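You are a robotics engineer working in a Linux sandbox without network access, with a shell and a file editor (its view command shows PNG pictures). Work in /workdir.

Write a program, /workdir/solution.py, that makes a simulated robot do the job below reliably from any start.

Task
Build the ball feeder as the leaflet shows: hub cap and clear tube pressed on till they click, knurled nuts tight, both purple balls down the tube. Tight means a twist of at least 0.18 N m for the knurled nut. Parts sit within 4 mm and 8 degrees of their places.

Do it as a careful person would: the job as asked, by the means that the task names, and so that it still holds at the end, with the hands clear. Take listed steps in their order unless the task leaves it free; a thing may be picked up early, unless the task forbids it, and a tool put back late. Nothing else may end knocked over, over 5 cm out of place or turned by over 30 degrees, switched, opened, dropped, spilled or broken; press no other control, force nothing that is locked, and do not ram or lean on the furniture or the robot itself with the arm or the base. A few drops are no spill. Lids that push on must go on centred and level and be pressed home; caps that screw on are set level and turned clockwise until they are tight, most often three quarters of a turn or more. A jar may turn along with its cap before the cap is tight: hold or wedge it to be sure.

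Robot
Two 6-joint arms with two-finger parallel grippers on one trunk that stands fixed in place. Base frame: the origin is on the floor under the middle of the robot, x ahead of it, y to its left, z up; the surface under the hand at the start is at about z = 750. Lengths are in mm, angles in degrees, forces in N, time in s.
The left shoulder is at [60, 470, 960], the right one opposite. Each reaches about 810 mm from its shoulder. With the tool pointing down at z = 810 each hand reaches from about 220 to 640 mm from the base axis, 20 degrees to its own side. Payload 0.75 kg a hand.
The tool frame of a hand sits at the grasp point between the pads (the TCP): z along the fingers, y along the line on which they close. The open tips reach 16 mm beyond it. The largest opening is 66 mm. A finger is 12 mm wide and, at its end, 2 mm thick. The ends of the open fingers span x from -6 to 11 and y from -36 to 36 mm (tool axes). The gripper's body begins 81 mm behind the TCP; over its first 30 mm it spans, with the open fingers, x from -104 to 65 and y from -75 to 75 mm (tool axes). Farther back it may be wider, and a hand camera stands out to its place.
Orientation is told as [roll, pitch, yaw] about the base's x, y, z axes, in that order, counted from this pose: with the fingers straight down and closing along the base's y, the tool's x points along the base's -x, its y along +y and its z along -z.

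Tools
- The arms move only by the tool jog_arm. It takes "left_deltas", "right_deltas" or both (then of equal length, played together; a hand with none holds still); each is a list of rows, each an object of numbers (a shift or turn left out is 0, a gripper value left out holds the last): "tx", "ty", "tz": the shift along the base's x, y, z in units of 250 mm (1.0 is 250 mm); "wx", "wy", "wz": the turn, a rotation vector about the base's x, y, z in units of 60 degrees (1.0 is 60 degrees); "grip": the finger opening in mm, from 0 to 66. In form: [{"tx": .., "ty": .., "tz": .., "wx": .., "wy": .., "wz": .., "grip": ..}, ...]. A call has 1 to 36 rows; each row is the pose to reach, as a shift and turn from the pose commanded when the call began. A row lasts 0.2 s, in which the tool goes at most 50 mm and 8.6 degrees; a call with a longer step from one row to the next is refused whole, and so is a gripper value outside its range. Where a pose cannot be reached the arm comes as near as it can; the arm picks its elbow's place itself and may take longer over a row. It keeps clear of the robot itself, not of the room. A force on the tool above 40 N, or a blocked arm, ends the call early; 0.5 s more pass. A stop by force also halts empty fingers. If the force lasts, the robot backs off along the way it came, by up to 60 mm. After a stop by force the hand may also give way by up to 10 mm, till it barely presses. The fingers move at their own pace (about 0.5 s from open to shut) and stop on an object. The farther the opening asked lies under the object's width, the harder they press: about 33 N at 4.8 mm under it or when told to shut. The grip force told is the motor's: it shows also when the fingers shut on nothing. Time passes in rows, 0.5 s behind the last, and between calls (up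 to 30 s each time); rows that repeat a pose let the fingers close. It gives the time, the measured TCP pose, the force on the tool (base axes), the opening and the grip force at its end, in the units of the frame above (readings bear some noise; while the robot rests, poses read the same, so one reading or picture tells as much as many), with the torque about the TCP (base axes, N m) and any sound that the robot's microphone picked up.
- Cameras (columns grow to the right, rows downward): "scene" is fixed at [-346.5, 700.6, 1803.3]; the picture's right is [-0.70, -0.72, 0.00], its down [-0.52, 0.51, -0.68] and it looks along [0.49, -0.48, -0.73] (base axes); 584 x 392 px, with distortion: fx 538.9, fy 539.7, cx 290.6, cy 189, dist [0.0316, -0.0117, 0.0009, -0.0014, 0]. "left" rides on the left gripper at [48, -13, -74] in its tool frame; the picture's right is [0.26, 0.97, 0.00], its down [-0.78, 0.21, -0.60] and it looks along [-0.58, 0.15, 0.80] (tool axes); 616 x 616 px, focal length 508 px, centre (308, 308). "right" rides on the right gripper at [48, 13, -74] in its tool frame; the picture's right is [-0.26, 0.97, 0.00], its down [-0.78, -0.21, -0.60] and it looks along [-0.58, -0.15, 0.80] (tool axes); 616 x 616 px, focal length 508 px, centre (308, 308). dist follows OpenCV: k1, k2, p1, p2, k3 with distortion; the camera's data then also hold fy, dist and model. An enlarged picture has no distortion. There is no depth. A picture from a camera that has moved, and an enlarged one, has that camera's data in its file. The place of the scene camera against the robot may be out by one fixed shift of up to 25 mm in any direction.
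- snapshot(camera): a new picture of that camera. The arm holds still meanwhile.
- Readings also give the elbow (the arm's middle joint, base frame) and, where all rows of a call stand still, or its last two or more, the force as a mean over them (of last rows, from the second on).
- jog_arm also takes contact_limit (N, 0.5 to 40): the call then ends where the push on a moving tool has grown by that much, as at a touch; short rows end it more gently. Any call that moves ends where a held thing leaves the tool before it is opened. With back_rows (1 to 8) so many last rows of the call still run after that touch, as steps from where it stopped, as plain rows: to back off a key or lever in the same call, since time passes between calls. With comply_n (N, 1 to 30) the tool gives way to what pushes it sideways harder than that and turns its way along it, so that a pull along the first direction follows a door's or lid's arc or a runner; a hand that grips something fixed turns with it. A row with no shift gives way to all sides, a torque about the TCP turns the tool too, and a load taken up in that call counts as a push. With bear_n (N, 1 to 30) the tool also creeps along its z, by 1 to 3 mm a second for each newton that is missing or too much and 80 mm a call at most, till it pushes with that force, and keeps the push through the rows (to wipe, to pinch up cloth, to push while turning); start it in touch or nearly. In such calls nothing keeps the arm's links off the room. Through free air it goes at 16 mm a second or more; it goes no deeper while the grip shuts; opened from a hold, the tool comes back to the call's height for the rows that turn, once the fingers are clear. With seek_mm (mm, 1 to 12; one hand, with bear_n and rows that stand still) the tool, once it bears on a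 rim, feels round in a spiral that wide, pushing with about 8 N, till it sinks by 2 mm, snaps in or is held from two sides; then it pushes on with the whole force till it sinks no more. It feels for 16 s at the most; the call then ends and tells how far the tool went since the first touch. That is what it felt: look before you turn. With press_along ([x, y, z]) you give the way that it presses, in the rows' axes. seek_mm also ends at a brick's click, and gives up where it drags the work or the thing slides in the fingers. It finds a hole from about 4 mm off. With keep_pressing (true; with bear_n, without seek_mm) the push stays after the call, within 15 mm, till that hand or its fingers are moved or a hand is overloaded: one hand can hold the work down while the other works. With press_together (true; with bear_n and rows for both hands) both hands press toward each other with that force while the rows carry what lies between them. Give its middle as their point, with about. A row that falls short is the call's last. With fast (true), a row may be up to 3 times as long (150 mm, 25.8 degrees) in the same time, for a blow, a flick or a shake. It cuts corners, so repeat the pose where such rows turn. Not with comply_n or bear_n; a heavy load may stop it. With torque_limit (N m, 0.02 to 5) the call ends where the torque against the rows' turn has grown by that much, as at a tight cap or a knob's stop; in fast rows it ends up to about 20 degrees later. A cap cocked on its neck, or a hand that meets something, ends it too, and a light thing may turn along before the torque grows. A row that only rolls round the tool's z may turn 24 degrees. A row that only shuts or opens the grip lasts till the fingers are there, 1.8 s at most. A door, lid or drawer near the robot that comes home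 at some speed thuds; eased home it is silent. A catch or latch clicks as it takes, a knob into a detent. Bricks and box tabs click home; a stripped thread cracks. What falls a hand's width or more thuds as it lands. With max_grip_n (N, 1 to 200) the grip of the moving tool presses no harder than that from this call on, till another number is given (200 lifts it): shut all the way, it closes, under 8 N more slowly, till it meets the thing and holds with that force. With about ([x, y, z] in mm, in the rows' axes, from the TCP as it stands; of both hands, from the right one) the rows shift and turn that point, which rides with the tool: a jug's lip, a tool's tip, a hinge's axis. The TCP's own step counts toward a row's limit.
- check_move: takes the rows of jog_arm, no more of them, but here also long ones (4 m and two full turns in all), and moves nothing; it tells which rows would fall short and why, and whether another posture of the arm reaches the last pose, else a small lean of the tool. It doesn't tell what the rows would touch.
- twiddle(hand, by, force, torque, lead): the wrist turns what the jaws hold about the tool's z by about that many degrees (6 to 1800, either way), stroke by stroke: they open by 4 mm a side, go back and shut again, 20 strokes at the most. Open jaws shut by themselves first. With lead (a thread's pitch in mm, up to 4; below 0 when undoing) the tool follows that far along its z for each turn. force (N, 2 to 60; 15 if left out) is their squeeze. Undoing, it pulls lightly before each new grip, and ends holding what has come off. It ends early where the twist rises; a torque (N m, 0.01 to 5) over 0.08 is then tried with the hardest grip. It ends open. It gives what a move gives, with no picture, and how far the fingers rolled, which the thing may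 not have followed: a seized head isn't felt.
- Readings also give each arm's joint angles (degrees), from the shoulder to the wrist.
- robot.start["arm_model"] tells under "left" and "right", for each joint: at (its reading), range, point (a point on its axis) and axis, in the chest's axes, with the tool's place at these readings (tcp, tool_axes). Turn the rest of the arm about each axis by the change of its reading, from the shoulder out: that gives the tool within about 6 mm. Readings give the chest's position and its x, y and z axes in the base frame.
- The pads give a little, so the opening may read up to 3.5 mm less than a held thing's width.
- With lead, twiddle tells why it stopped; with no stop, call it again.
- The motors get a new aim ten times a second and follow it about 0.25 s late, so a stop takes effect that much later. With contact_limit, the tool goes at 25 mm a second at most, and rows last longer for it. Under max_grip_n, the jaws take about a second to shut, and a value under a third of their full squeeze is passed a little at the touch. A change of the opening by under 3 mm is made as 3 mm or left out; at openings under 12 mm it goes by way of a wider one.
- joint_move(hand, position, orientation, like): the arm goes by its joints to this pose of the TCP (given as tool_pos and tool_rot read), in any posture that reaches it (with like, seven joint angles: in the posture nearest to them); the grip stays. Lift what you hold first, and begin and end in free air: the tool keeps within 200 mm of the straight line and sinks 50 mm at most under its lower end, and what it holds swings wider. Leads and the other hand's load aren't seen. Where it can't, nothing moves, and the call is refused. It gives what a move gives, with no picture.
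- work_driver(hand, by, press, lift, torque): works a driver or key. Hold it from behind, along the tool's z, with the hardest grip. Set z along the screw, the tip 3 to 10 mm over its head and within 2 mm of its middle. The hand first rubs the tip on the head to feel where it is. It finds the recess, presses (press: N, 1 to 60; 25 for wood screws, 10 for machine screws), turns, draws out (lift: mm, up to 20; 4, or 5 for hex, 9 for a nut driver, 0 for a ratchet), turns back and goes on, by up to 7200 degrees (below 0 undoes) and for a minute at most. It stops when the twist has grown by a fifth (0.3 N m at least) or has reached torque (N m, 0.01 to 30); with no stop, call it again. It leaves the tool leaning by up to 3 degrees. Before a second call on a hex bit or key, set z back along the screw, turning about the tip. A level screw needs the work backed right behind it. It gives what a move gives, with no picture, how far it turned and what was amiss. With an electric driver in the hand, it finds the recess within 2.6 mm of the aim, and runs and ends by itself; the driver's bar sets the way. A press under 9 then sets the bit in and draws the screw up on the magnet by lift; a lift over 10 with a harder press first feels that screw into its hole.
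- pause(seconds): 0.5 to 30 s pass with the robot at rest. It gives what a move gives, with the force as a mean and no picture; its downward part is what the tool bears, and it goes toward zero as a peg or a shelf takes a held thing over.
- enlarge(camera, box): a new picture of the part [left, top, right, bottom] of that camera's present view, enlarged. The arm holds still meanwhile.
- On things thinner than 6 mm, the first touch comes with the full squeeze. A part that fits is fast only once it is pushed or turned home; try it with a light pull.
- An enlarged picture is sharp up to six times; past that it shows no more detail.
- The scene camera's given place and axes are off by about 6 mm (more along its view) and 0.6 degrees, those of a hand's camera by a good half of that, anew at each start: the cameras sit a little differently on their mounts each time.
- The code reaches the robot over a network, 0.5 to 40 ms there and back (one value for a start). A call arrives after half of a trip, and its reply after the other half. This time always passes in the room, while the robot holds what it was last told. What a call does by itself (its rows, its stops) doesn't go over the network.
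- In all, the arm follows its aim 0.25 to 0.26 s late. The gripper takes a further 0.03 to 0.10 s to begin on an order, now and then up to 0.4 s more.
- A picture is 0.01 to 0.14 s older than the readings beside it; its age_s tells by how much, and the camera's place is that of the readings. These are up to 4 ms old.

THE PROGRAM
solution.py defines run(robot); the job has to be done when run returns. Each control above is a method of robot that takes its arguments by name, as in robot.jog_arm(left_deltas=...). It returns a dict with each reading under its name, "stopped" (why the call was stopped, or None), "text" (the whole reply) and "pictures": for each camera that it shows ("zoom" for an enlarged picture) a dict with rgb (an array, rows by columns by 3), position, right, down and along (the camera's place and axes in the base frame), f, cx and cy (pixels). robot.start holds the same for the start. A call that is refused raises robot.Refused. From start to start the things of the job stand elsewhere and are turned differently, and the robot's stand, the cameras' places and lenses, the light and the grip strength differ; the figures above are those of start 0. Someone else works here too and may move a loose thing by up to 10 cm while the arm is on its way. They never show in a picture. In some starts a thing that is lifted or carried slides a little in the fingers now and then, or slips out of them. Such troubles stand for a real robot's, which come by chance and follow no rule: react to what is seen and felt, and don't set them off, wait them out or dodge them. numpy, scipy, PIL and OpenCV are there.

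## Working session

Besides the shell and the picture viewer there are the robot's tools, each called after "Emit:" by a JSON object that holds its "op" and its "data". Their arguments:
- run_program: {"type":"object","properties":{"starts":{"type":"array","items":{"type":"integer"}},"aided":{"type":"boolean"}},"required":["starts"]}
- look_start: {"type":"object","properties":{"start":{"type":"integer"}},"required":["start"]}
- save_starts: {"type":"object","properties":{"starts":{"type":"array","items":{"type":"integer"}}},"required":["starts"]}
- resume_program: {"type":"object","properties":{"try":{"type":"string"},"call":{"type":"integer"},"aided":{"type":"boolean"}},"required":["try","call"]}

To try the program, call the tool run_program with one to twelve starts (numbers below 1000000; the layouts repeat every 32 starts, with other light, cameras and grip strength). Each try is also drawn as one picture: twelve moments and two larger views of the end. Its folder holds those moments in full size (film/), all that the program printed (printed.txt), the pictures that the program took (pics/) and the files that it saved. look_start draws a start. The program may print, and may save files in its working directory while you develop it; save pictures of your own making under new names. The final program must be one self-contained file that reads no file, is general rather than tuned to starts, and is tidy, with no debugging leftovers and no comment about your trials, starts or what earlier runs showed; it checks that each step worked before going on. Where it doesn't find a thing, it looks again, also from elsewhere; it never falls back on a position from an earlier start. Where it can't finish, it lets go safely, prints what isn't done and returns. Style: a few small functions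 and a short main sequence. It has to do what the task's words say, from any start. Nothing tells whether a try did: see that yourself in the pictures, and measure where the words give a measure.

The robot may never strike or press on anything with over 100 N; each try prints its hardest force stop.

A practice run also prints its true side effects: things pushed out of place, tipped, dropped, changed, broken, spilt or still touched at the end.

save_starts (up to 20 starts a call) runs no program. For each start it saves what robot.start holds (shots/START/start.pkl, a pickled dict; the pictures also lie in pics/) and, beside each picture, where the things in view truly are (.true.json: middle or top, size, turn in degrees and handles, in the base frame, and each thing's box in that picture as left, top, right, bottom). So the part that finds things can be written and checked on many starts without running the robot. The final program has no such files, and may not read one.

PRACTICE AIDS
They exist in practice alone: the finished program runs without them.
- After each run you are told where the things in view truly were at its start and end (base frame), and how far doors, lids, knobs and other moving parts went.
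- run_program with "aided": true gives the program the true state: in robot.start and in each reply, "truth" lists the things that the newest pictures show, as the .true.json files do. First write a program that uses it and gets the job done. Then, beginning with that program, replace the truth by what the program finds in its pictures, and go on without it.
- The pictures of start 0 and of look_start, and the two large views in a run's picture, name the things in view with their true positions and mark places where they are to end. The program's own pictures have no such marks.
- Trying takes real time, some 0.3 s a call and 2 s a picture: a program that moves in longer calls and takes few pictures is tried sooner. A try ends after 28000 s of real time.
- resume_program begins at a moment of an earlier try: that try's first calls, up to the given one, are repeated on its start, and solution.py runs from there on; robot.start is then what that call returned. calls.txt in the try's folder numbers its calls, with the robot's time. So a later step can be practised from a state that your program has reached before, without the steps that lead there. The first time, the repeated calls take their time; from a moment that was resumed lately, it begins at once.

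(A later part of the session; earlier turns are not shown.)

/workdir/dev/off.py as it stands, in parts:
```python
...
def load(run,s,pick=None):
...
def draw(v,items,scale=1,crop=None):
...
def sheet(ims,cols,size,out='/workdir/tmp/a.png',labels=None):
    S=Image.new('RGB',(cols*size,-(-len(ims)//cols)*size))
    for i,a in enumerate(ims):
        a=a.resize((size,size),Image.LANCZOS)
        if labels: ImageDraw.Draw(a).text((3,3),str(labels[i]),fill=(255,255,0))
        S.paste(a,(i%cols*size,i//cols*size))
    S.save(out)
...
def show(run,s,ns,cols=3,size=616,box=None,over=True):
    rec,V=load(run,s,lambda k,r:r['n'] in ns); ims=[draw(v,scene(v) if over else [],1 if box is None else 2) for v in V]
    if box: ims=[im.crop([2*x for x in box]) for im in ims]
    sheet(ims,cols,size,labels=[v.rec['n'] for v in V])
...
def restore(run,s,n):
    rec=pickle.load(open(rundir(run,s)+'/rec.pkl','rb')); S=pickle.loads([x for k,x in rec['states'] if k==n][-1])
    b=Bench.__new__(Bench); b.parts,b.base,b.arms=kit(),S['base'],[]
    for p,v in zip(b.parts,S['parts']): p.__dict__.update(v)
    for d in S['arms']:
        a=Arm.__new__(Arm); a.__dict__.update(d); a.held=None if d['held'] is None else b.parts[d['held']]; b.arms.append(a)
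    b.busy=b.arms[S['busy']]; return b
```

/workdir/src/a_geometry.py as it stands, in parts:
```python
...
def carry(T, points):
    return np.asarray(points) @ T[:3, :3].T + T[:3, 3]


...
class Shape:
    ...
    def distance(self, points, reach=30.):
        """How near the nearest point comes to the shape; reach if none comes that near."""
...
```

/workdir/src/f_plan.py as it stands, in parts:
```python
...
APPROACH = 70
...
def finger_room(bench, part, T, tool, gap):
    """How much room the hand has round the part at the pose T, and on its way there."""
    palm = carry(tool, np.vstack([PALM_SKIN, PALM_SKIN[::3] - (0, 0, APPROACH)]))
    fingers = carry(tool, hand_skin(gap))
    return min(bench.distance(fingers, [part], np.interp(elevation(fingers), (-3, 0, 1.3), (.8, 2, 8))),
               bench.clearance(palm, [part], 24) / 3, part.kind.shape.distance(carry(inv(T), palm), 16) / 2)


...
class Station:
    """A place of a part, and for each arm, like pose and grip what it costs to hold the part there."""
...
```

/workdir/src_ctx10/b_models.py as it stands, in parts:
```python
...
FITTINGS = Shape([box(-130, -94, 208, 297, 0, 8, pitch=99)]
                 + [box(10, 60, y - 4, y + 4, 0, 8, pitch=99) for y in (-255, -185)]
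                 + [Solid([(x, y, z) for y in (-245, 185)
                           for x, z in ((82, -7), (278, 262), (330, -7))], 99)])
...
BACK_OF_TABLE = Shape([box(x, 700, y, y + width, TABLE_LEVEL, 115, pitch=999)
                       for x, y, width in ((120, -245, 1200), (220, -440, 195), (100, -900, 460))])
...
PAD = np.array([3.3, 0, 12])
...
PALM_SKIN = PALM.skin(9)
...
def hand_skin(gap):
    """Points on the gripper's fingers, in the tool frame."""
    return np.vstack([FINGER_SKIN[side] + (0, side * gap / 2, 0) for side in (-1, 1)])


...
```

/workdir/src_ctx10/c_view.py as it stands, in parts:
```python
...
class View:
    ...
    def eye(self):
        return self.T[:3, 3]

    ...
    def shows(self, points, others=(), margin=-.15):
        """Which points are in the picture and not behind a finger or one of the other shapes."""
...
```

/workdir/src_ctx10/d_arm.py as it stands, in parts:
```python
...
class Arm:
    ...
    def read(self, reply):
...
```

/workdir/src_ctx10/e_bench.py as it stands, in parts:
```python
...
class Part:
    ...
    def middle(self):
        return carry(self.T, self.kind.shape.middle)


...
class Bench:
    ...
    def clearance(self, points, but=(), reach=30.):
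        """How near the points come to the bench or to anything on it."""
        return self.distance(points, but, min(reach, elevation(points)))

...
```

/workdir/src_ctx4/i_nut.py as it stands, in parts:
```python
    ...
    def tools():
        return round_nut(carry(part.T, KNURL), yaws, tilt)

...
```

Emit:
{"op": "run_program", "data": {"starts": [16,17,18,19,20,21], "aided": true}}

```text
start 16: the program ran to its end; ended at 3262 s after 1929 calls; force stops 0; side effects: none; picture: runs/026_start16/film.png
truly, at the start (base frame, mm): servo middle [598.0, 87.0, 795.0], turned 88.0 degrees; ball chute middle [375.0, 176.0, 771.0], turned -160.0 degrees; shelf plate middle [575.0, -260.0, 767.0], turned -90.0 degrees; pocket wheel middle [593.0, 282.0, 772.0], turned -172.0 degrees; tube bridge middle [502.0, -260.0, 774.0], turned -90.0 degrees; purple ball middle [418.0, 44.0, 766.0], turned 136.0 degrees; purple ball middle [464.0, 181.0, 766.0], turned -11.0 degrees; knurled nut middle [454.0, -185.0, 764.0], turned 79.0 degrees; knurled nut middle [416.0, -374.0, 764.0], turned 149.0 degrees; hub cap middle [545.0, 68.0, 764.0], turned 163.0 degrees; clear tube middle [419.0, -69.0, 770.0], turned -8.0 degrees; green work board middle [490.0, -40.0, 757.0], turned -90.0 degrees; feeder base middle [540.0, -40.0, 807.0], turned -90.0 degrees; ball feeder leaflet middle [722.0, -70.0, 883.0], turned -90.0 degrees
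truly, at the end (base frame, mm): servo middle [551.0, -33.0, 813.0], turned -95.0 degrees; ball chute middle [526.0, -78.0, 789.0], turned -95.0 degrees; shelf plate middle [582.0, -47.0, 810.0], turned -95.0 degrees; pocket wheel middle [551.0, -43.0, 829.0], turned 85.0 degrees; tube bridge middle [582.0, -47.0, 830.0], turned -95.0 degrees; purple ball middle [581.0, -47.0, 841.0], turned 127.0 degrees; knurled nut middle [588.0, 15.0, 848.0], turned -45.0 degrees; knurled nut middle [577.0, -108.0, 848.0], turned -4.0 degrees; hub cap middle [550.0, -43.0, 851.0], turned -152.0 degrees; clear tube middle [582.0, -47.0, 867.0], turned 131.0 degrees; ctrl key middle [715.0, 440.0, 854.0], slid to -0.0 (shut 0.0, open 2.0); fn key middle [727.0, 423.0, 854.0], slid to -0.0 (shut 0.0, open 2.0); alt key middle [739.0, 406.0, 854.0], slid to -0.0 (shut 0.0, open 2.0); left shift key middle [738.0, 446.0, 854.0], slid to -0.0 (shut 0.0, open 2.0); craft stick middle [645.0, -450.0, 751.0], turned -78.0 degrees; Z key middle [754.0, 424.0, 854.0], slid to -0.0 (shut 0.0, open 2.0)
truly, parts that move: ctrl key slides from 0 (shut) to 2 (open) mm: -0 at the start, -0 to -0 on the way, -0 at the end; fn key slides from 0 (shut) to 2 (open) mm: -0 at the start, -0 to -0 on the way, -0 at the end; alt key slides from 0 (shut) to 2 (open) mm: -0 at the start, -0 to -0 on the way, -0 at the end; left shift key slides from 0 (shut) to 2 (open) mm: -0 at the start, -0 to -0 on the way, -0 at the end; Z key slides from 0 (shut) to 2 (open) mm: -0 at the start, -0 to -0 on the way, -0 at the end; carrying handle turns from 0 (shut) to 90 (open) degrees: 0 at the start, 0 to 0 on the way, 0 at the end; space key slides from 0 (shut) to 2 (open) mm: -0 at the start, -0 to -0 on the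 way, -0 at the end; slash key slides from 0 (shut) to 2 (open) mm: -0 at the start, -0 to -0 on the way, -0 at the end
bridge: the bridge does not go in
ball: the tube does not show both balls
ball: the ball was not found
ball: the ball was not found
ball: the ball was not found
ball: the ball was not found
ball: the ball was not found
ball: the ball was not found
Not done: ball

start 17: the program ran to its end; ended at 457 s after 218 calls; force stops 0; side effects: none; picture: runs/026_start17/film.png
truly, at the start (base frame, mm): servo middle [288.0, 137.0, 795.0], turned 132.0 degrees; ball chute middle [492.0, 56.0, 771.0], turned 165.0 degrees; shelf plate middle [475.0, -310.0, 767.0], turned -90.0 degrees; pocket wheel middle [455.0, 216.0, 772.0], turned -13.0 degrees; tube bridge middle [402.0, -310.0, 774.0], turned -90.0 degrees; purple ball middle [283.0, 209.0, 766.0], turned 179.0 degrees; purple ball middle [320.0, 194.0, 774.0], turned 47.0 degrees; knurled nut middle [277.0, -400.0, 764.0], turned 71.0 degrees; knurled nut middle [286.0, -313.0, 764.0], turned 89.0 degrees; hub cap middle [427.0, 85.0, 764.0], turned -6.0 degrees; clear tube middle [335.0, 7.0, 770.0], turned 54.0 degrees; green work board middle [390.0, -90.0, 757.0], turned -90.0 degrees; feeder base middle [440.0, -90.0, 807.0], turned -90.0 degrees; ball feeder leaflet middle [622.0, -120.0, 883.0], turned -90.0 degrees; craft stick middle [545.0, -500.0, 751.0], turned -78.0 degrees; carrying handle middle [677.0, 242.0, 793.0], turned to 0.0 degrees (shut 0.0, open 90.0)
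truly, at the end (base frame, mm): servo middle [440.0, -80.0, 813.0], turned -90.0 degrees; ball chute middle [492.0, 56.0, 771.0], turned 165.0 degrees; shelf plate middle [475.0, -310.0, 767.0], turned -90.0 degrees; pocket wheel middle [455.0, 216.0, 772.0], turned -13.0 degrees; tube bridge middle [402.0, -310.0, 774.0], turned -90.0 degrees; purple ball middle [283.0, 209.0, 766.0], turned 179.0 degrees; purple ball middle [320.0, 194.0, 774.0], turned 47.0 degrees; knurled nut middle [277.0, -400.0, 764.0], turned 71.0 degrees; knurled nut middle [286.0, -313.0, 764.0], turned 89.0 degrees; hub cap middle [427.0, 85.0, 764.0], turned -6.0 degrees; clear tube middle [337.0, 10.0, 770.0], turned 58.0 degrees; left shift key middle [638.0, 396.0, 854.0], slid to -0.0 (shut 0.0, open 2.0); caps key middle [655.0, 412.0, 854.0], slid to -0.0 (shut 0.0, open 2.0); tab key middle [672.0, 427.0, 854.0], slid to -0.0 (shut 0.0, open 2.0); space key middle [675.0, 304.0, 854.0], slid to -0.0 (shut 0.0, open 2.0); craft stick middle [545.0, -500.0, 751.0], turned -78.0 degrees
truly, parts that move: carrying handle turns from 0 (shut) to 90 (open) degrees: 0 at the start, 0 to 0 on the way, 0 at the end; left shift key slides from 0 (shut) to 2 (open) mm: -0 at the start, -0 to -0 on the way, -0 at the end; space key slides from 0 (shut) to 2 (open) mm: -0 at the start, -0 to -0 on the way, -0 at the end; caps key slides from 0 (shut) to 2 (open) mm: -0 at the start, -0 to -0 on the way, -0 at the end; tab key slides from 0 (shut) to 2 (open) mm: -0 at the start, -0 to -0 on the way, -0 at the end; ctrl key slides from 0 (shut) to 2 (open) mm: -0 at the start, -0 to -0 on the way, -0 at the end; fn key slides from 0 (shut) to 2 (open) mm: -0 at the start, -0 to -0 on the way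, -0 at the end; alt key slides from 0 (shut) to 2 (open) mm: -0 at the start, -0 to -0 on the way, -0 at the end
chute: no way to carry the chute
chute: no way to carry the chute
chute: no way to carry the chute
chute: no way to carry the chute
chute: no way to carry the chute
chute: no way to carry the chute
chute: no way to carry the chute
Not done: chute, shelf, wheel, cap, bridge, nut, nut, tube, ball, ball

start 18: the program ran to its end; ended at 2596 s after 1470 calls; force stops 0; side effects: feeder tube on the floor; picture: runs/026_start18/film.png
truly, at the start (base frame, mm): servo middle [283.0, -44.0, 795.0], turned 39.0 degrees; ball chute middle [396.0, 167.0, 771.0], turned -105.0 degrees; shelf plate middle [475.0, -260.0, 767.0], turned -90.0 degrees; pocket wheel middle [352.0, 306.0, 771.0], turned -53.0 degrees; tube bridge middle [338.0, -378.0, 771.0], turned -21.0 degrees; purple ball middle [478.0, 300.0, 766.0], turned 64.0 degrees; purple ball middle [493.0, 132.0, 766.0], turned 142.0 degrees; knurled nut middle [390.0, -252.0, 764.0], turned 157.0 degrees; knurled nut middle [278.0, -196.0, 764.0], turned 52.0 degrees; hub cap middle [325.0, -164.0, 764.0], turned -11.0 degrees; clear tube middle [313.0, 13.0, 770.0], turned 14.0 degrees; green work board middle [390.0, -40.0, 757.0], turned -90.0 degrees; feeder base middle [440.0, -40.0, 807.0], turned -90.0 degrees; ball feeder leaflet middle [622.0, -70.0, 883.0], turned -90.0 degrees; craft stick middle [545.0, -450.0, 751.0], turned -78.0 degrees; green ball middle [589.0, -537.0, 769.0], turned 90.0 degrees
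truly, at the end (base frame, mm): servo middle [451.0, -33.0, 813.0], turned -94.0 degrees; ball chute middle [426.0, -78.0, 789.0], turned -94.0 degrees; shelf plate middle [483.0, -45.0, 810.0], turned -94.0 degrees; pocket wheel middle [450.0, -43.0, 829.0], turned 176.0 degrees; tube bridge middle [482.0, -45.0, 830.0], turned 86.0 degrees; purple ball middle [478.0, 460.0, 759.0], turned -34.0 degrees; purple ball middle [495.0, 130.0, 766.0], turned 142.0 degrees; knurled nut middle [479.0, -107.0, 848.0], turned -2.0 degrees; knurled nut middle [487.0, 17.0, 848.0], turned 111.0 degrees; hub cap middle [450.0, -43.0, 851.0], turned 141.0 degrees; ctrl key middle [615.0, 440.0, 854.0], slid to -0.0 (shut 0.0, open 2.0); fn key middle [627.0, 423.0, 854.0], slid to -0.0 (shut 0.0, open 2.0); alt key middle [639.0, 406.0, 854.0], slid to -0.0 (shut 0.0, open 2.0); left shift key middle [638.0, 446.0, 854.0], slid to -0.0 (shut 0.0, open 2.0); Z key middle [654.0, 424.0, 854.0], slid to -0.0 (shut 0.0, open 2.0); caps key middle [655.0, 462.0, 854.0], slid to -0.0 (shut 0.0, open 2.0)
truly, parts that move: space key slides from 0 (shut) to 2 (open) mm: -0 at the start, -0 to -0 on the way, -0 at the end; ctrl key slides from 0 (shut) to 2 (open) mm: -0 at the start, -0 to -0 on the way, -0 at the end; fn key slides from 0 (shut) to 2 (open) mm: -0 at the start, -0 to -0 on the way, -0 at the end; alt key slides from 0 (shut) to 2 (open) mm: -0 at the start, -0 to -0 on the way, -0 at the end; left shift key slides from 0 (shut) to 2 (open) mm: -0 at the start, -0 to -0 on the way, -0 at the end; Z key slides from 0 (shut) to 2 (open) mm: -0 at the start, -0 to -0 on the way, -0 at the end; carrying handle turns from 0 (shut) to 90 (open) degrees: 0 at the start, 0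 to 0 on the way, 0 at the end; left arrow key slides from 0 (shut) to 2 (open) mm: -0 at the start, -0 to -0 on the way, -0 at the end
servo: the right arm: stopped in row 7 (right hand): the held thing left the tool; the commanded pose is now the measured one
servo: the servo is not where it was
tube: the tube was not found
tube: the tube was not found
tube: the tube was not found
tube: the tube was not found
tube: the tube was not found
tube: the tube was not found
tube: the tube was not found
Not done: tube, ball, ball

start 19: the program ran to its end; ended at 695 s after 350 calls; force stops 7, the hardest at 46 N; side effects: feeder shelf is still touched; picture: runs/026_start19/film.png
truly, at the start (base frame, mm): servo middle [569.0, 123.0, 795.0], turned 93.0 degrees; ball chute middle [464.0, 82.0, 771.0], turned 68.0 degrees; shelf plate middle [575.0, -260.0, 767.0], turned -90.0 degrees; pocket wheel middle [528.0, 265.0, 772.0], turned -97.0 degrees; tube bridge middle [451.0, -314.0, 774.0], turned -19.0 degrees; purple ball middle [397.0, 154.0, 766.0], turned 169.0 degrees; purple ball middle [606.0, 248.0, 766.0], turned 150.0 degrees; knurled nut middle [445.0, -81.0, 764.0], turned -93.0 degrees; knurled nut middle [382.0, -105.0, 764.0], turned -54.0 degrees; hub cap middle [440.0, -1.0, 764.0], turned 93.0 degrees; clear tube middle [564.0, -371.0, 770.0], turned 82.0 degrees; green work board middle [490.0, -40.0, 757.0], turned -90.0 degrees; feeder base middle [540.0, -40.0, 807.0], turned -90.0 degrees
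truly, at the end (base frame, mm): servo middle [539.0, -28.0, 813.0], turned -89.0 degrees; ball chute middle [518.0, -75.0, 789.0], turned -89.0 degrees; shelf plate middle [494.0, 133.0, 819.0], turned -103.0 degrees; pocket wheel middle [528.0, 265.0, 772.0], turned -97.0 degrees; tube bridge middle [451.0, -314.0, 774.0], turned -19.0 degrees; purple ball middle [397.0, 154.0, 766.0], turned 169.0 degrees; purple ball middle [606.0, 248.0, 766.0], turned 150.0 degrees; knurled nut middle [445.0, -81.0, 764.0], turned -93.0 degrees; knurled nut middle [382.0, -105.0, 764.0], turned -54.0 degrees; hub cap middle [440.0, -1.0, 764.0], turned 93.0 degrees; clear tube middle [561.0, -370.0, 770.0], turned 159.0 degrees; feeder base middle [539.0, -38.0, 807.0], turned -89.0 degrees; green work board middle [490.0, -40.0, 757.0], turned -90.0 degrees; carrying handle middle [777.0, 292.0, 793.0], turned to 0.0 degrees (shut 0.0, open 90.0); space key middle [775.0, 354.0, 854.0], slid to -0.0 (shut 0.0, open 2.0); alt key middle [739.0, 406.0, 854.0], slid to -0.0 (shut 0.0, open 2.0)
truly, parts that move: ctrl key slides from 0 (shut) to 2 (open) mm: -0 at the start, -0 to -0 on the way, -0 at the end; fn key slides from 0 (shut) to 2 (open) mm: -0 at the start, -0 to -0 on the way, -0 at the end; alt key slides from 0 (shut) to 2 (open) mm: -0 at the start, -0 to -0 on the way, -0 at the end; left shift key slides from 0 (shut) to 2 (open) mm: -0 at the start, -0 to -0 on the way, -0 at the end; Z key slides from 0 (shut) to 2 (open) mm: -0 at the start, -0 to -0 on the way, -0 at the end; X key slides from 0 (shut) to 2 (open) mm: -0 at the start, -0 to -0 on the way, -0 at the end; caps key slides from 0 (shut) to 2 (open) mm: -0 at the start, -0 to -0 on the way,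 -0 at the end; carrying handle turns from 0 (shut) to 90 (open) degrees: 0 at the start, 0 to 0 on the way, 0 at the end
shelf: the shelf does not sit in its place
shelf: the left arm: stopped in row 4 (left hand): the arm was blocked; the commanded pose is now the measured one
shelf: something lies under the shelf
shelf: the left arm: stopped in row 5 (left hand): the force on the tool passed its limit at 46 N (the readings are from after the stop); the commanded pose is now the measured one
shelf: the left arm: stopped in row 4 (left hand): the force on the tool passed its limit at 46 N (the readings are from after the stop); the commanded pose is now the measured one
shelf: the left arm: stopped in row 5 (left hand): the force on the tool passed its limit at 46 N (the readings are from after the stop); the commanded pose is now the measured one
shelf: the left arm: stopped in row 4 (left hand): the force on the tool passed its limit at 46 N (the readings are from after the stop); the commanded pose is now the measured one
While clearing the hands: the left arm: stopped in row 5 (left hand): the force on the tool passed its limit at 44 N (the readings are from after the stop); the commanded pose is now the measured one
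While clearing the hands: the left arm: stopped in row 6 (left hand): the force on the tool passed its limit at 40 N (the readings are from after the stop); the commanded pose is now the measured one
While clearing the hands: the left arm: stopped in row 5 (left hand): the force on the tool passed its limit at 44 N (the readings are from after the stop); the commanded pose is now the measured one
Not done: shelf, wheel, cap, bridge, nut, nut, tube, ball, ball

start 20: the program ran to its end; ended at 1326 s after 706 calls; force stops 0; side effects: none; picture: runs/026_start20/film.png
truly, at the start (base frame, mm): servo middle [220.0, 116.0, 795.0], turned 103.0 degrees; ball chute middle [388.0, -148.0, 771.0], turned -87.0 degrees; shelf plate middle [425.0, -260.0, 767.0], turned -90.0 degrees; pocket wheel middle [371.0, 227.0, 772.0], turned 112.0 degrees; tube bridge middle [291.0, -367.0, 771.0], turned -114.0 degrees; purple ball middle [238.0, -89.0, 766.0], turned -135.0 degrees; purple ball middle [264.0, 105.0, 766.0], turned 180.0 degrees; knurled nut middle [414.0, -368.0, 764.0], turned 177.0 degrees; knurled nut middle [220.0, -259.0, 764.0], turned 42.0 degrees; hub cap middle [255.0, 20.0, 764.0], turned -104.0 degrees; clear tube middle [377.0, -231.0, 770.0], turned 3.0 degrees; feeder base middle [390.0, -40.0, 807.0], turned -90.0 degrees; green work board middle [340.0, -40.0, 757.0], turned -90.0 degrees; ball feeder leaflet middle [572.0, -70.0, 883.0], turned -90.0 degrees; craft stick middle [495.0, -450.0, 751.0], turned -78.0 degrees; green ball middle [540.0, -537.0, 769.0], turned 90.0 degrees
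truly, at the end (base frame, mm): servo middle [408.0, -35.0, 813.0], turned -94.0 degrees; ball chute middle [383.0, -80.0, 789.0], turned -94.0 degrees; shelf plate middle [439.0, -47.0, 810.0], turned -94.0 degrees; pocket wheel middle [407.0, -45.0, 829.0], turned -4.0 degrees; tube bridge middle [439.0, -47.0, 830.0], turned 86.0 degrees; purple ball middle [438.0, -46.0, 841.0], turned 100.0 degrees; purple ball middle [440.0, -47.0, 822.0], turned 112.0 degrees; knurled nut middle [435.0, -109.0, 848.0], turned 45.0 degrees; knurled nut middle [444.0, 15.0, 848.0], turned 176.0 degrees; hub cap middle [407.0, -45.0, 851.0], turned 176.0 degrees; clear tube middle [439.0, -47.0, 867.0], turned 140.0 degrees; ctrl key middle [565.0, 440.0, 854.0], slid to -0.0 (shut 0.0, open 2.0); fn key middle [577.0, 423.0, 854.0], slid to -0.0 (shut 0.0, open 2.0); alt key middle [589.0, 406.0, 854.0], slid to -0.0 (shut 0.0, open 2.0); left shift key middle [588.0, 446.0, 854.0], slid to -0.0 (shut 0.0, open 2.0); Z key middle [604.0, 424.0, 854.0], slid to -0.0 (shut 0.0, open 2.0)
truly, parts that move: ctrl key slides from 0 (shut) to 2 (open) mm: -0 at the start, -0 to -0 on the way, -0 at the end; fn key slides from 0 (shut) to 2 (open) mm: -0 at the start, -0 to -0 on the way, -0 at the end; alt key slides from 0 (shut) to 2 (open) mm: -0 at the start, -0 to -0 on the way, -0 at the end; left shift key slides from 0 (shut) to 2 (open) mm: -0 at the start, -0 to -0 on the way, -0 at the end; Z key slides from 0 (shut) to 2 (open) mm: -0 at the start, -0 to -0 on the way, -0 at the end; space key slides from 0 (shut) to 2 (open) mm: -0 at the start, -0 to -0 on the way, -0 at the end; carrying handle turns from 0 (shut) to 90 (open) degrees: 0 at the start, 0 to 0 on the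 way, 0 at the end
The ball feeder is built.

start 21: the program ran to its end; ended at 1669 s after 871 calls; force stops 0; side effects: none; picture: runs/026_start21/film.png
truly, at the start (base frame, mm): servo middle [443.0, 190.0, 795.0], turned -142.0 degrees; ball chute middle [345.0, 83.0, 771.0], turned 118.0 degrees; shelf plate middle [425.0, -260.0, 767.0], turned -90.0 degrees; pocket wheel middle [363.0, 304.0, 772.0], turned -169.0 degrees; tube bridge middle [362.0, -381.0, 771.0], turned -8.0 degrees; purple ball middle [261.0, 90.0, 766.0], turned 130.0 degrees; purple ball middle [299.0, 8.0, 766.0], turned 91.0 degrees; knurled nut middle [226.0, -120.0, 764.0], turned -100.0 degrees; knurled nut middle [375.0, -321.0, 764.0], turned 114.0 degrees; hub cap middle [420.0, -162.0, 764.0], turned -100.0 degrees; clear tube middle [230.0, -211.0, 770.0], turned 6.0 degrees; feeder base middle [390.0, -40.0, 807.0], turned -90.0 degrees; green work board middle [340.0, -40.0, 757.0], turned -90.0 degrees; ball feeder leaflet middle [572.0, -70.0, 883.0], turned -90.0 degrees; craft stick middle [495.0, -450.0, 751.0], turned -78.0 degrees
truly, at the end (base frame, mm): servo middle [403.0, -35.0, 813.0], turned -93.0 degrees; ball chute middle [379.0, -81.0, 789.0], turned -93.0 degrees; shelf plate middle [434.0, -47.0, 810.0], turned -93.0 degrees; pocket wheel middle [402.0, -45.0, 829.0], turned -92.0 degrees; tube bridge middle [434.0, -46.0, 830.0], turned -93.0 degrees; purple ball middle [434.0, -47.0, 841.0], turned 124.0 degrees; knurled nut middle [437.0, 15.0, 848.0], turned 107.0 degrees; knurled nut middle [432.0, -109.0, 848.0], turned 93.0 degrees; hub cap middle [402.0, -45.0, 851.0], turned -46.0 degrees; clear tube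 middle [434.0, -46.0, 867.0], turned 142.0 degrees; craft stick middle [495.0, -450.0, 751.0], turned -78.0 degrees; green ball middle [539.0, -537.0, 769.0], turned 90.0 degrees; yellow ball middle [532.0, -556.0, 769.0], turned -90.0 degrees; blue ball middle [558.0, -545.0, 769.0], turned 90.0 degrees; ball dish middle [545.0, -550.0, 768.0], turned -90.0 degrees; red ball middle [550.0, -563.0, 769.0], turned 90.0 degrees
truly, parts that move: carrying handle turns from 0 (shut) to 90 (open) degrees: 0 at the start, 0 to 0 on the way, 0 at the end; ctrl key slides from 0 (shut) to 2 (open) mm: -0 at the start, -0 to -0 on the way, -0 at the end; fn key slides from 0 (shut) to 2 (open) mm: -0 at the start, -0 to -0 on the way, -0 at the end; alt key slides from 0 (shut) to 2 (open) mm: -0 at the start, -0 to -0 on the way, -0 at the end; left shift key slides from 0 (shut) to 2 (open) mm: -0 at the start, -0 to -0 on the way, -0 at the end; Z key slides from 0 (shut) to 2 (open) mm: -0 at the start, -0 to -0 on the way, -0 at the end; space key slides from 0 (shut) to 2 (open) mm: -0 at the start, -0 to -0 on the way, -0 at the end; left arrow key slides from 0 (shut) to 2 (open) mm: -0 at the start, -0 to -0 on the way, -0 at the end
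wheel: the wheel does not go in
The ball feeder is built.
```

```bash
cd /workdir && python3 dev/over.py 26 | cut -c1-1200; cat dev/tr.py; sed -n 20,60p dev/off.py
```

```text
--- start 16 ['1929 3262.1 cpu 214.211797922']
servo@34  SLID  in-0.2 rv.52/.71 rv.56/.72 | chute@98   r in0.2 rv.82/.76 | shelf@165  in0.5 rv.82/.96 | wheel@195  in-0.4 rv.90/.91 | cap@225  in0.5 pp rv.80/.90 | bridge@258  rrrrrrr SLID rrrrr !!the bridge does not go in SLID | bridge@454  in0.4 rv.79/.77 | nut@486  in-0.9 rv.69/.65 | tighten@524 left tilt 40 sweep 50 ..........................................R....R...R...R....R..R rv.81/.72 | nut@1018  in-0.8 rv.71/.68 | tighten@1049 right tilt 35 sweep 70 .................................R..R rv.73/.59 | tube@1322  r in2.7 ppp rv.29/.65 | ball@1370  in-0.2 | ball@1392  SLID in1.0 balls [0.47 0.38] balls [0.47 0.38 0.46 0.32 0.33] !!the tube does not show both balls | ball@1444 !!the ball was not found | ball@1518 !!the ball was not found | ball@1614 !!the ball was not found | ball@1688 !!the ball was not found | ball@1762 !!the ball was not found | ball@1858 !!the ball was not found
--- start 17 [' 218  456.8 cpu 153.414066418']
servo@36   in-0.1 rv.51/.87 | chute@91 !!no way to carry the chute | chute@104 !!no way to carry the chute | chute@116 !!no way to carry the chute | chute@150 !!no way to carry the chute | chute@163 !!no way to carry the chute | chute@175 !!no way to carry the chute | chute@208 !!no way to carry the chute
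--- start 18 ['1470 2596.1 cpu 305.175805498']
servo@34  !!the right arm: stopped in row 7 (right h LOST | servo@55  !!the servo is not where it was | servo@82  rrr SLID rr SLID rrr in-0.5 rv.54/.60 | chute@247  in-0.6 rv.84/.97 | shelf@274  SLID in0.7 rv.88/.98 | wheel@306  r SLID in0.8 rv.90/.93 | cap@355  rr in1.3 rv.89/.91 | bridge@403  in0.1 rv.83/.79 | nut@433  r in-0.8 rv.76/.81 | tighten@473 left tilt 25 sweep 110 ....................R..R rv.81/.76 | nut@650  in-0.5 rv.78/.87 | tighten@683 right tilt 0 sweep 170 ............R..R rv.77/.85 | tube@809 !!the tube was not found | tube@905 !!the tube was not found | tube@991 !!the tube was not found | tube@1099 !!the tube was not found | tube@1189 !!the tube was not found | tube@1275 !!the tube was not found | tube@1383 !!the tube was not found
--- start 19 [' 350  694.5 cpu 131.258515994']
servo@34   in-0.1 rv.53/.75 | chute@88   in-0.5 rv.88/.83 | shelf@142  in1.4 rv.75/.32 rv.59/.28 !!the shelf does not sit in its place | shelf@198  !!the left arm: stopped in row 4 (left han SLID !!something lies under the shelf !!the left arm: stopped in row 5 (left han
--- start 20 [' 706 1325.7 cpu 116.14442624899999']
servo@34  SLID r in0.4 rv.54/.60 | chute@72  in-0.4 rv.87/.86 | shelf@101  in-0.4 rv.87/.99 | wheel@135  in1.0 rv.76/.68 | cap@168  in1.0 rv.86/.87 | bridge@195  in0.3 rv.85/.84 | nut@226  in-1.6 rv.70/.70 | tighten@253 left tilt 10 sweep 130 .................R..R rv.76/.60 | nut@411  in0.3 rv.72/.69 | tighten@444 right tilt 0 sweep 170 .............R...R..R rv.69/.74 | tube@608  in-0.4 pppp rv.57/.87 | ball@642  in0.2 | ball@670  in-1.8 balls [0.51 0.76]
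--- start 21 [' 871 1669.2 cpu 132.72451424300002']
servo@36  r in0.1 rv.54/.84 | chute@77  in-0.5 rv.80/.97 | shelf@111  in0.7 rv.88/.99 | wheel@147  r SLID rrrrrrr SLID rrrr !!the wheel does not go in SLID | wheel@333  in-0.2 rv.80/.92 | cap@368  in0.6 p rv.87/.87 | bridge@400  in0.0 rv.84/.82 | nut@431  in-1.0 rv.69/.65 | tighten@461 left tilt 10 sweep 130 ................R..R rv.75/.76 | nut@614  in-1.3 rv.71/.69 | tighten@645 right tilt 0 sweep 170 ............R.RR rv.71/.70 | tube@769  in0.1 pppp rv.59/.91 | ball@801  in-0.8 | ball@833  in-0.6 balls [0.52 0.86]
# usage: tr.py run start name from to : truth changes of a thing
import sys,pickle
run,s,key,a,b=int(sys.argv[1]),int(sys.argv[2]),sys.argv[3],int(sys.argv[4]),int(sys.argv[5])
rec=pickle.load(open('/workdir/runs/%03d_start%d/rec.pkl'%(run,s),'rb')); last=None; o=[]
for n,name,kw,r in rec['calls']:
    if a<=n<=b and 'truth' in r:
        t=[(*map(int,t['centre']),'t%d'%t['tilt']) for t in r['truth'] if key in t['name']]
        if t!=last: o.append('%d%s:%s'%(n,name[0],str(t).replace(' ','').replace("'",'')[1:-1]))
        last=t
print(' '.join(o))
    if run==10:
        g,X=pickle.load(open('/workdir/tmp/bund.pkl','rb')); S=(0,1,2,4,6,7,9,10,11,12,14,15)
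        for v in out:
            side=v.rec['side']; x=X[S.index(s)*2+(side=='right')]; tool=pose(x[12:15],x[15:])@forward(v.angles+x[:6]); v.T=tool@pose(x[6:9],x[9:12])@rec[side][2]; v.tool=tool
            v.fingers=[(FINGERS[k],inv(v.T)@tool@pose((0,k*v.rec['gap']/2,0))) for k in(-1,1)]
    return rec,out
def draw(v,items,scale=1,crop=None):
    im=Image.fromarray(v.rgb).resize(tuple(int(x*scale) for x in v.size),Image.BICUBIC); d=ImageDraw.Draw(im)
    for it in items:
        sh,T=it[:2]; col=it[2] if len(it)>2 else (255,0,255)
        uv=v.outline(sh,T)[1]
        for x,y in (uv+.5)*scale: d.point((x,y),fill=col); d.point((x+1,y),fill=col)
    if crop is not None:
        c=(v.project(np.array(crop[0],float))+.5)*scale; h=crop[1]*scale; im=im.crop((c[0]-h,c[1]-h,c[0]+h,c[1]+h))
    return im
def sheet(ims,cols,size,out='/workdir/tmp/a.png',labels=None):
    S=Image.new('RGB',(cols*size,-(-len(ims)//cols)*size))
    for i,a in enumerate(ims):
        a=a.resize((size,size),Image.LANCZOS)
        if labels: ImageDraw.Draw(a).text((3,3),str(labels[i]),fill=(255,255,0))
        S.paste(a,(i%cols*size,i//cols*size))
    S.save(out)
def plots(panels,cols,w=620,h=130,out='/workdir/tmp/a.png'):
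    S=Image.new('RGB',(cols*w,-(-len(panels)//cols)*h),'white'); d=ImageDraw.Draw(S)
    for i,(name,series) in enumerate(panels):
        x0,y0=i%cols*w,i//cols*h; lo=min(np.min(s) for s in series); hi=max(np.max(s) for s in series)+1e-9
        d.rectangle((x0,y0,x0+w-1,y0+h-1),outline='grey'); d.text((x0+3,y0+2),'%s %.2f..%.2f'%(name,lo,hi),fill='black')
        for s,col in zip(series,('blue','red','green','orange')):
            P=[(x0+10+k*(w-20)/max(len(s)-1,1),y0+h-6-(v-lo)/(hi-lo)*(h-20)) for k,v in enumerate(s)]; d.line(P,fill=col)
            if col=='red':
                for x,y in P: d.ellipse((x-1,y-1,x+1,y+1),fill=col)
    S.save(out)
def rd(r,side):
    T=pose(np.array(r[side+'_tool_pos'])-(60,470 if side=='left' else -470,960)); T[:3,:3]=Rotation.from_euler('xyz',r[side+'_tool_rot'],degrees=True).as_matrix(); return T@FINGERS_DOWN
def scene(v):
    r=v.rec; K=kit(); it=[(BASE,r['base'],(255,0,255))] if 'base' in r else []
    for k,(T,h) in enumerate(r.get('parts',[])):
        if r['held'] is not None and r['held']==k and T is None and h is not None: it.append((K[k].kind.shape,r['tool']@h,(255,0,0)))
        elif T is not None: it.append((K[k].kind.shape,T,(0,255,255)))
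    return it
def show(run,s,ns,cols=3,size=616,box=None,over=True):
```

```bash
cd /workdir && sed -n 60,100p dev/off.py; grep -n "search\|plan\|=====" runs/026_start17/log.txt | head -24 | cut -c1-200; python3 dev/tr.py 26 17 tube 0 220; echo; python3 dev/tr.py 26 18 "clear tube" 0 900;  python3 dev/tr.py 26 18 "purple" 0 900 | cut -c1-1500; python3 dev/tr.py 26 18 "servo" 0 100
```

```text
def show(run,s,ns,cols=3,size=616,box=None,over=True):
    rec,V=load(run,s,lambda k,r:r['n'] in ns); ims=[draw(v,scene(v) if over else [],1 if box is None else 2) for v in V]
    if box: ims=[im.crop([2*x for x in box]) for im in ims]
    sheet(ims,cols,size,labels=[v.rec['n'] for v in V])
def bench_at(v):
    b=Bench.__new__(Bench); b.parts=kit(); b.base=v.rec['base']
    for p,(T,h) in zip(b.parts,v.rec['parts']):
        p.T,p.hold=T,h; p.mounted=T is not None and (p.host is None or p.host.T is not None) and norm(T[:3,3]-b.seat(p)[:3,3])<9
    return b
def restore(run,s,n):
    rec=pickle.load(open(rundir(run,s)+'/rec.pkl','rb')); S=pickle.loads([x for k,x in rec['states'] if k==n][-1])
    b=Bench.__new__(Bench); b.parts,b.base,b.arms=kit(),S['base'],[]
    for p,v in zip(b.parts,S['parts']): p.__dict__.update(v)
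    for d in S['arms']:
        a=Arm.__new__(Arm); a.__dict__.update(d); a.held=None if d['held'] is None else b.parts[d['held']]; b.arms.append(a)
    b.busy=b.arms[S['busy']]; return b
12:  36   47.0 search wheel 0.94 [ 14.7 306.3   0.8] 0 |
13:  36   47.0 search servo 0.80 [-152.4  227.8    0.1] 0 | 0.17 [ -28.8 -174.6    9.8] 90 |
14:  36   47.0 search chute 0.91 [ 50.9 145.9   1.3] 0 |
15:  36   47.0 search shelf 0.91 [  34.6 -219.7    8.5] 0 | 0.13 [-87.2  93.5   1.6] 0 |
16:  36   47.0 search bridge 0.89 [ -38.2 -219.8    0.9] 0 |
17:  36   47.0 search cap 0.94 [-13.2 175.2   0.9] 0 | 0.47 [ 59.2 168.3   8.4] 40 |
18:  36   47.0 search nut 0.83 [-153.8 -222.5    2.5] 0 | 0.80 [-162.6 -308.8    2.2] 0 |
19:  36   47.0 search ball 0.94 [-120.   284.3    8. ] 0 | 0.89 [-157.3  299.1    0.5] 0 |
20:  36   47.0 search tube 0.80 [-82.9  83.7  12.4] 90 | 0.34 [  99.  -354.7    2.4] 90 |
21:  36   47.0 ===== servo
24:  41   84.8 search servo 0.69 [-152.4  227.6    0.2] 0 |
25:  41   84.8 plan servo cost 4.0 [('left', [0.0, 0.0, 29.0], 'tilts', [5, 5], array([-138.,   32.,    0.])), ('right', [0.0, 0.0, 29.0], 'tilts', [0, 0], array([-0., 10., 18.]))]
39:  61  127.9 search servo 0.93 [-138.3   33.8   -0.4] 0 |
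40:  61  127.9 plan servo cost 0.0 [('right', [0.0, 0.0, 29.0], 'tilts', [0, 0], array([-0., 10., 18.]))]
74:  91  191.7 ===== chute
77:  96  201.2 search chute 0.93 [ 52.  146.1  -0.1] 0 |
82: 104  220.9 ===== chute
85: 108  225.9 search chute 0.93 [ 52.1 146.2  -0.3] 0 |
90: 116  245.8 ===== chute
93: 120  250.9 search chute 0.93 [ 51.9 146.2  -0.2] 0 |
108: 150  297.8 search wheel 0.90 [ 14.9 306.2   0.1] 0 |
109: 150  297.8 search chute 0.94 [ 51.7 146.    0.2] 0 |
110: 150  297.8 search shelf 0.93 [  34.9 -219.8    8.4] 0 | 0.19 [-141.7   56.9    0.5] 0 |
111: 150  297.8 search bridge 0.90 [ -37.9 -220.     0.8] 0 |
1j:(402,-310,774,t0),(335,7,770,t90) 48j:(402,-310,774,t0),(337,10,770,t90)

1j:(313,13,770,t90) 47j:(233,-5,753,t78) 48p:(271,245,13,t90) 49j:(97,352,13,t90) 50p:(-73,455,13,t90) 51j:(-150,503,13,t90) 52j:(-190,527,13,t90)
1j:(478,300,766,t0),(493,132,766,t0) 45j:(478,319,761,t123),(493,132,766,t0) 46j:(478,460,759,t109),(493,132,766,t0) 488j:(478,460,759,t109),(494,132,766,t0) 495j:(478,460,759,t109),(494,131,766,t0) 502j:(478,460,759,t109),(494,131,766,t1) 579j:(478,460,759,t109),(495,130,766,t1) 690j:(478,460,759,t109),(495,130,766,t2)
1j:(283,-44,795,t0) 45j:(283,-45,795,t0) 46j:(284,-43,839,t0) 47j:(346,41,767,t90) 71j:(364,94,767,t90)
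```

```bash
cd /workdir && awk '$1>=34 && $1<=100' runs/026_start18/log.txt | grep -v "look" | cut -c1-220
```

```text
  34   47.0    base [0.21 0.18 0.02] at [0.21 0.18 0.02] met 0.83
  34   47.0 search wheel 0.92 [-88.  344.3  -0.3] 7 |
  34   47.0 search servo 0.86 [-156.7   -4.2    0. ] 0 | 0.17 [ -36.3 -367.4   12.6] 90 |
  34   47.0 search chute 0.93 [-44.  207.1   0.2] 0 |
  34   47.0 search shelf 0.95 [  35.1 -219.8    8.3] 0 | 0.14 [-155.1   87.    -2.8] 0 |
  34   47.0 search bridge 0.65 [-104.  -336.9   -2.2] 0 |
  34   47.0 search cap 0.95 [-114.8 -123.9    0.1] 0 | 0.54 [-68.6 213.3   9.9] 90 |
  34   47.0 search nut 0.87 [-161.5 -156.3   -2. ] 0 | 0.85 [ -49.5 -211.9   -0.3] 0 |
  34   47.0 search ball 0.95 [ 38.1 340.1  -0. ] 0 | 0.91 [ 53.2 172.2   0.2] 0 |
  34   47.0 search tube 0.81 [-132.9   78.1   11.8] 90 | 0.29 [ 110.1 -405.3    1.1] 90 |
  34   47.0 ===== servo
  38   82.9 search servo 0.88 [-156.6   -4.1    0.2] 0 |
  38   82.9 plan servo cost 0.0 [('right', [0.0, 0.0, 29.0], 'tilts', [5, 5], array([ 0., 10., 18.]))]
  40   88.0    track 0.78 [ 0.15 -0.11 -0.17 -0.19 -0.38 -0.21]
  42   89.8    track 0.83 [ 0.43 -0.   -0.31 -0.03 -0.36 -0.08]
  44   92.8    line_up 0.37 [ 0.09 -0.36 -0.51] [ 0.1  -0.18  0.02]
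  45   93.9    closed 18.9 32.9 moved [ 0.35 -0.03  0.94  0.1   0.   -0.  ]
  47   98.9     jog_arm {} | stopped in row 7 (right hand): the held thing left the tool; the commanded pose is now the measured one
  47   98.9 TROUBLE the right arm: stopped in row 7 (right hand): the held thing left the tool; the commanded pose is now the measured one
  48  100.4     pause {'seconds': 1} | heard: thud, thud, thud
  50  103.0    LOST servo 0.0 [-97.28  13.39 105.06]
  55  110.2    base [-0.1  -0.09 -0.03] at [ 0.11  0.09 -0.01] met 0.89
  55  110.2 ===== servo
  61  116.9 search servo 0.71 [-122.5   56.4    9.7] 90 |
  68  132.2 search servo 0.65 [-122.5   56.5   10.1] 90 | 0.49 [-122.5   56.5   10.1] 90 | 0.13 [ -84.1 -468.6    2.4] 90 | 0.10 [19.8 19.2 28.8] 90 |
  68  132.2 plan servo cost 10.2 [('left', [10.0, 0.0, 48.0], 'tilts', [5, 5], array([-13., 246.,  10.])), ('left', [10.0, 0.0, 48.0], 'tilts', [45, 45], array([ 0., 10., 18.]))]
  70  166.3    track 0.71 [ 0.01 -0.08 -0.14 -0.09 -0.15  0.19]
  72  168.2    track 0.40 [-0.01 -0.03 -0.07 -0.09 -0.07  0.02]
  72  168.2 TROUBLE the servo is not where it was
  82  184.1    base [0.05 0.   0.03] at [0.15 0.09 0.02] met 0.87
  82  184.1 ===== servo
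  88  191.1 search servo 0.70 [-104.5  109.4    9.8] 90 | 0.18 [-132.8 -438.6   -7. ] 0 |
  94  204.0 search servo 0.64 [-104.3  109.5    9.4] 90 | 0.50 [-104.5  109.4   10. ] 90 | 0.21 [-3.6 12.9 20.1] 0 | 0.16 [ -72.8 -402.6   -7.5] 0 |
  94  204.0 plan servo cost 3.7 [('left', [10.0, 0.0, 48.0], 'tilts', [25, 65], array([ 0., 10., 18.]))]
  96  235.8    track 0.72 [-0.55  0.12  0.1  -0.13  0.07 -0.18]
  98  237.7    track 0.77 [ 0.02 -0.07 -0.05  0.03  0.08  0.15]
 100  240.8    line_up 1.36 [ 0.91 -1.01  0.64] [-0.01  0.11 -0.19]
```

```bash
cd /workdir && export OMP_NUM_THREADS=1 && cat > dev/t37.py <<'E'
exec(open('/workdir/dev/off.py').read())
b=restore(26,17,104); p=b.parts[1]; print(p.T.round(2),[(q.name,q.middle.round().tolist()) for q in b.parts if q.T is not None])
here=Station(b,p,p.T)
for g in np.argsort(here.costs.min((0,1))+p.kind.grip_costs)[:400:3]:
    c=here.costs[:,0,g]
    if not np.isfinite(c.min()): break
    tool=here.tools[0,g]; gap=p.kind.widths[g]+7
    palm=carry(tool,np.vstack([PALM_SKIN,PALM_SKIN[::3]-(0,0,APPROACH)])); f=carry(tool,hand_skin(gap))
    print(g,c.round(1),p.kind.grip_costs[g],carry(p.kind.grips[g],PAD).round(),tool[:3,2].round(2),tool[:3,1].round(2),'room %.1f'%finger_room(b,p,p.T,tool,gap),'fing %.1f leaf %.1f palm %.1f'%(b.distance(f,[p],8),FITTINGS.distance(f,20),b.clearance(palm,[p],24)))
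show(26,17,[94,96],2,500)
E
python3 dev/t37.py
```

```text
[[ -0.97  -0.25   0.    51.97]
 [  0.25  -0.97  -0.   146.1 ]
 [  0.    -0.     1.    -0.09]
 [  0.     0.     0.     1.  ]] [('servo', [1.0, 10.0, 56.0]), ('chute', [52.0, 146.0, 14.0]), ('shelf', [35.0, -220.0, 11.0]), ('wheel', [15.0, 306.0, 16.0]), ('cap', [-13.0, 175.0, 8.0]), ('bridge', [-38.0, -220.0, 18.0]), ('nut', [-154.0, -223.0, 9.0]), ('nut', [-163.0, -309.0, 9.0]), ('tube', [-105.0, 97.0, 12.0]), ('ball', [-157.0, 299.0, 10.0]), ('ball', [-120.0, 284.0, 18.0])]
105 [0.1 inf] 0.0 [ 0.  0. 13.] [-0.07 -0.25 -0.97] [-0.97  0.25  0.  ] room -5.7 fing 8.0 leaf 17.3 palm -17.0
40 [0.2 inf] 0.0 [ 0.  0. 13.] [-0.09 -0.33 -0.94] [ 0.97 -0.25 -0.  ] room -6.1 fing 8.0 leaf 17.3 palm -18.4
41 [0.3 inf] 0.0 [ 0.  0. 13.] [-0.11 -0.41 -0.91] [ 0.97 -0.25 -0.  ] room -7.1 fing 8.0 leaf 16.0 palm -21.4
102 [0.4 inf] 0.0 [ 0.  0. 13.] [-0.13 -0.48 -0.87] [-0.97  0.25  0.  ] room -7.7 fing 6.8 leaf 9.7 palm -23.0
101 [0.6 inf] 0.0 [ 0.  0. 13.] [-0.15 -0.55 -0.82] [-0.97  0.25  0.  ] room -8.2 fing 5.6 leaf 6.4 palm -24.6
250 [0.1 inf] 0.6 [  0. -12.  13.] [-0.05 -0.17 -0.98] [-0.97  0.25  0.  ] room -5.9 fing 8.0 leaf 15.0 palm -17.8
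182 [0.2 inf] 0.6 [  0. -12.  13.] [-0.05 -0.17 -0.98] [ 0.97 -0.25 -0.  ] room -6.0 fing 8.0 leaf 15.2 palm -18.1
44 [0.8 inf] 0.0 [ 0.  0. 13.] [-0.16 -0.62 -0.77] [ 0.97 -0.25 -0.  ] room -9.4 fing 5.8 leaf 6.1 palm -28.1
28 [inf 0.8] 0.0 [ 0.  0. 13.] [ 0.16  0.62 -0.77] [ 0.97 -0.25 -0.  ] room -2.3 fing 8.0 leaf 18.1 palm -6.8
247 [0.3 inf] 0.6 [  0. -12.  13.] [-0.11 -0.41 -0.91] [-0.97  0.25  0.  ] room -7.8 fing 5.1 leaf 10.8 palm -23.5
186 [0.4 inf] 0.6 [  0. -12.  13.] [-0.13 -0.48 -0.87] [ 0.97 -0.25 -0.  ] room -8.8 fing 5.2 leaf 10.4 palm -26.3
117 [inf 1.2] 0.0 [ 0.  0. 13.] [ 0.18  0.69 -0.71] [-0.97  0.25  0.  ] room -2.4 fing 8.0 leaf 17.5 palm -7.2
245 [0.6 inf] 0.6 [  0. -12.  13.] [-0.15 -0.55 -0.82] [-0.97  0.25  0.  ] room -9.2 fing 2.6 leaf 6.0 palm -27.6
188 [0.8 inf] 0.6 [  0. -12.  13.] [-0.16 -0.62 -0.77] [ 0.97 -0.25 -0.  ] room -10.4 fing 2.8 leaf 6.7 palm -31.1
260 [inf 0.8] 0.6 [  0. -12.  13.] [ 0.16  0.62 -0.77] [-0.97  0.25  0.  ] room -1.5 fing 8.0 leaf 15.2 palm -4.5
118 [inf 1.6] 0.0 [ 0.  0. 13.] [ 0.19  0.74 -0.64] [-0.97  0.25  0.  ] room -1.7 fing 8.0 leaf 17.4 palm -5.1
243 [ 1. inf] 0.6 [  0. -12.  13.] [-0.18 -0.68 -0.71] [-0.97  0.25  0.  ] room -10.7 fing 0.6 leaf 3.6 palm -32.2
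190 [1.3 inf] 0.6 [  0. -12.  13.] [-0.19 -0.74 -0.64] [ 0.97 -0.25 -0.  ] room -11.2 fing 0.9 leaf 3.6 palm -33.7
191 [1.6 inf] 0.6 [  0. -12.  13.] [-0.21 -0.79 -0.57] [ 0.97 -0.25 -0.  ] room -11.6 fing 0.2 leaf 2.5 palm -34.7
```

```bash
cd /workdir && export OMP_NUM_THREADS=1 && cat > dev/t38.py <<'E'
exec(open('/workdir/dev/off.py').read())
rec,V=load(26,17,lambda k,r:r['n']<36)
ims=[]
for v in V:
    if v.rec['side']=='left':
        sh=v.shows(np.array([[160,250,0],[150,350,0],[150,450,0.]])).sum()
        print(v.rec['n'],sh)
        if sh>=2: ims.append(draw(v,[(BACK_OF_TABLE,np.eye(4),(0,255,255)),(FITTINGS,np.eye(4))]))
a=Image.open('runs/026_start17/pics/000_scene.png').convert('RGB'); 
sheet(ims[:3]+[a],2,560)
E
python3 dev/t38.py
```

```text
3 1
5 0
7 0
9 0
11 0
13 1
15 0
17 2
19 3
```

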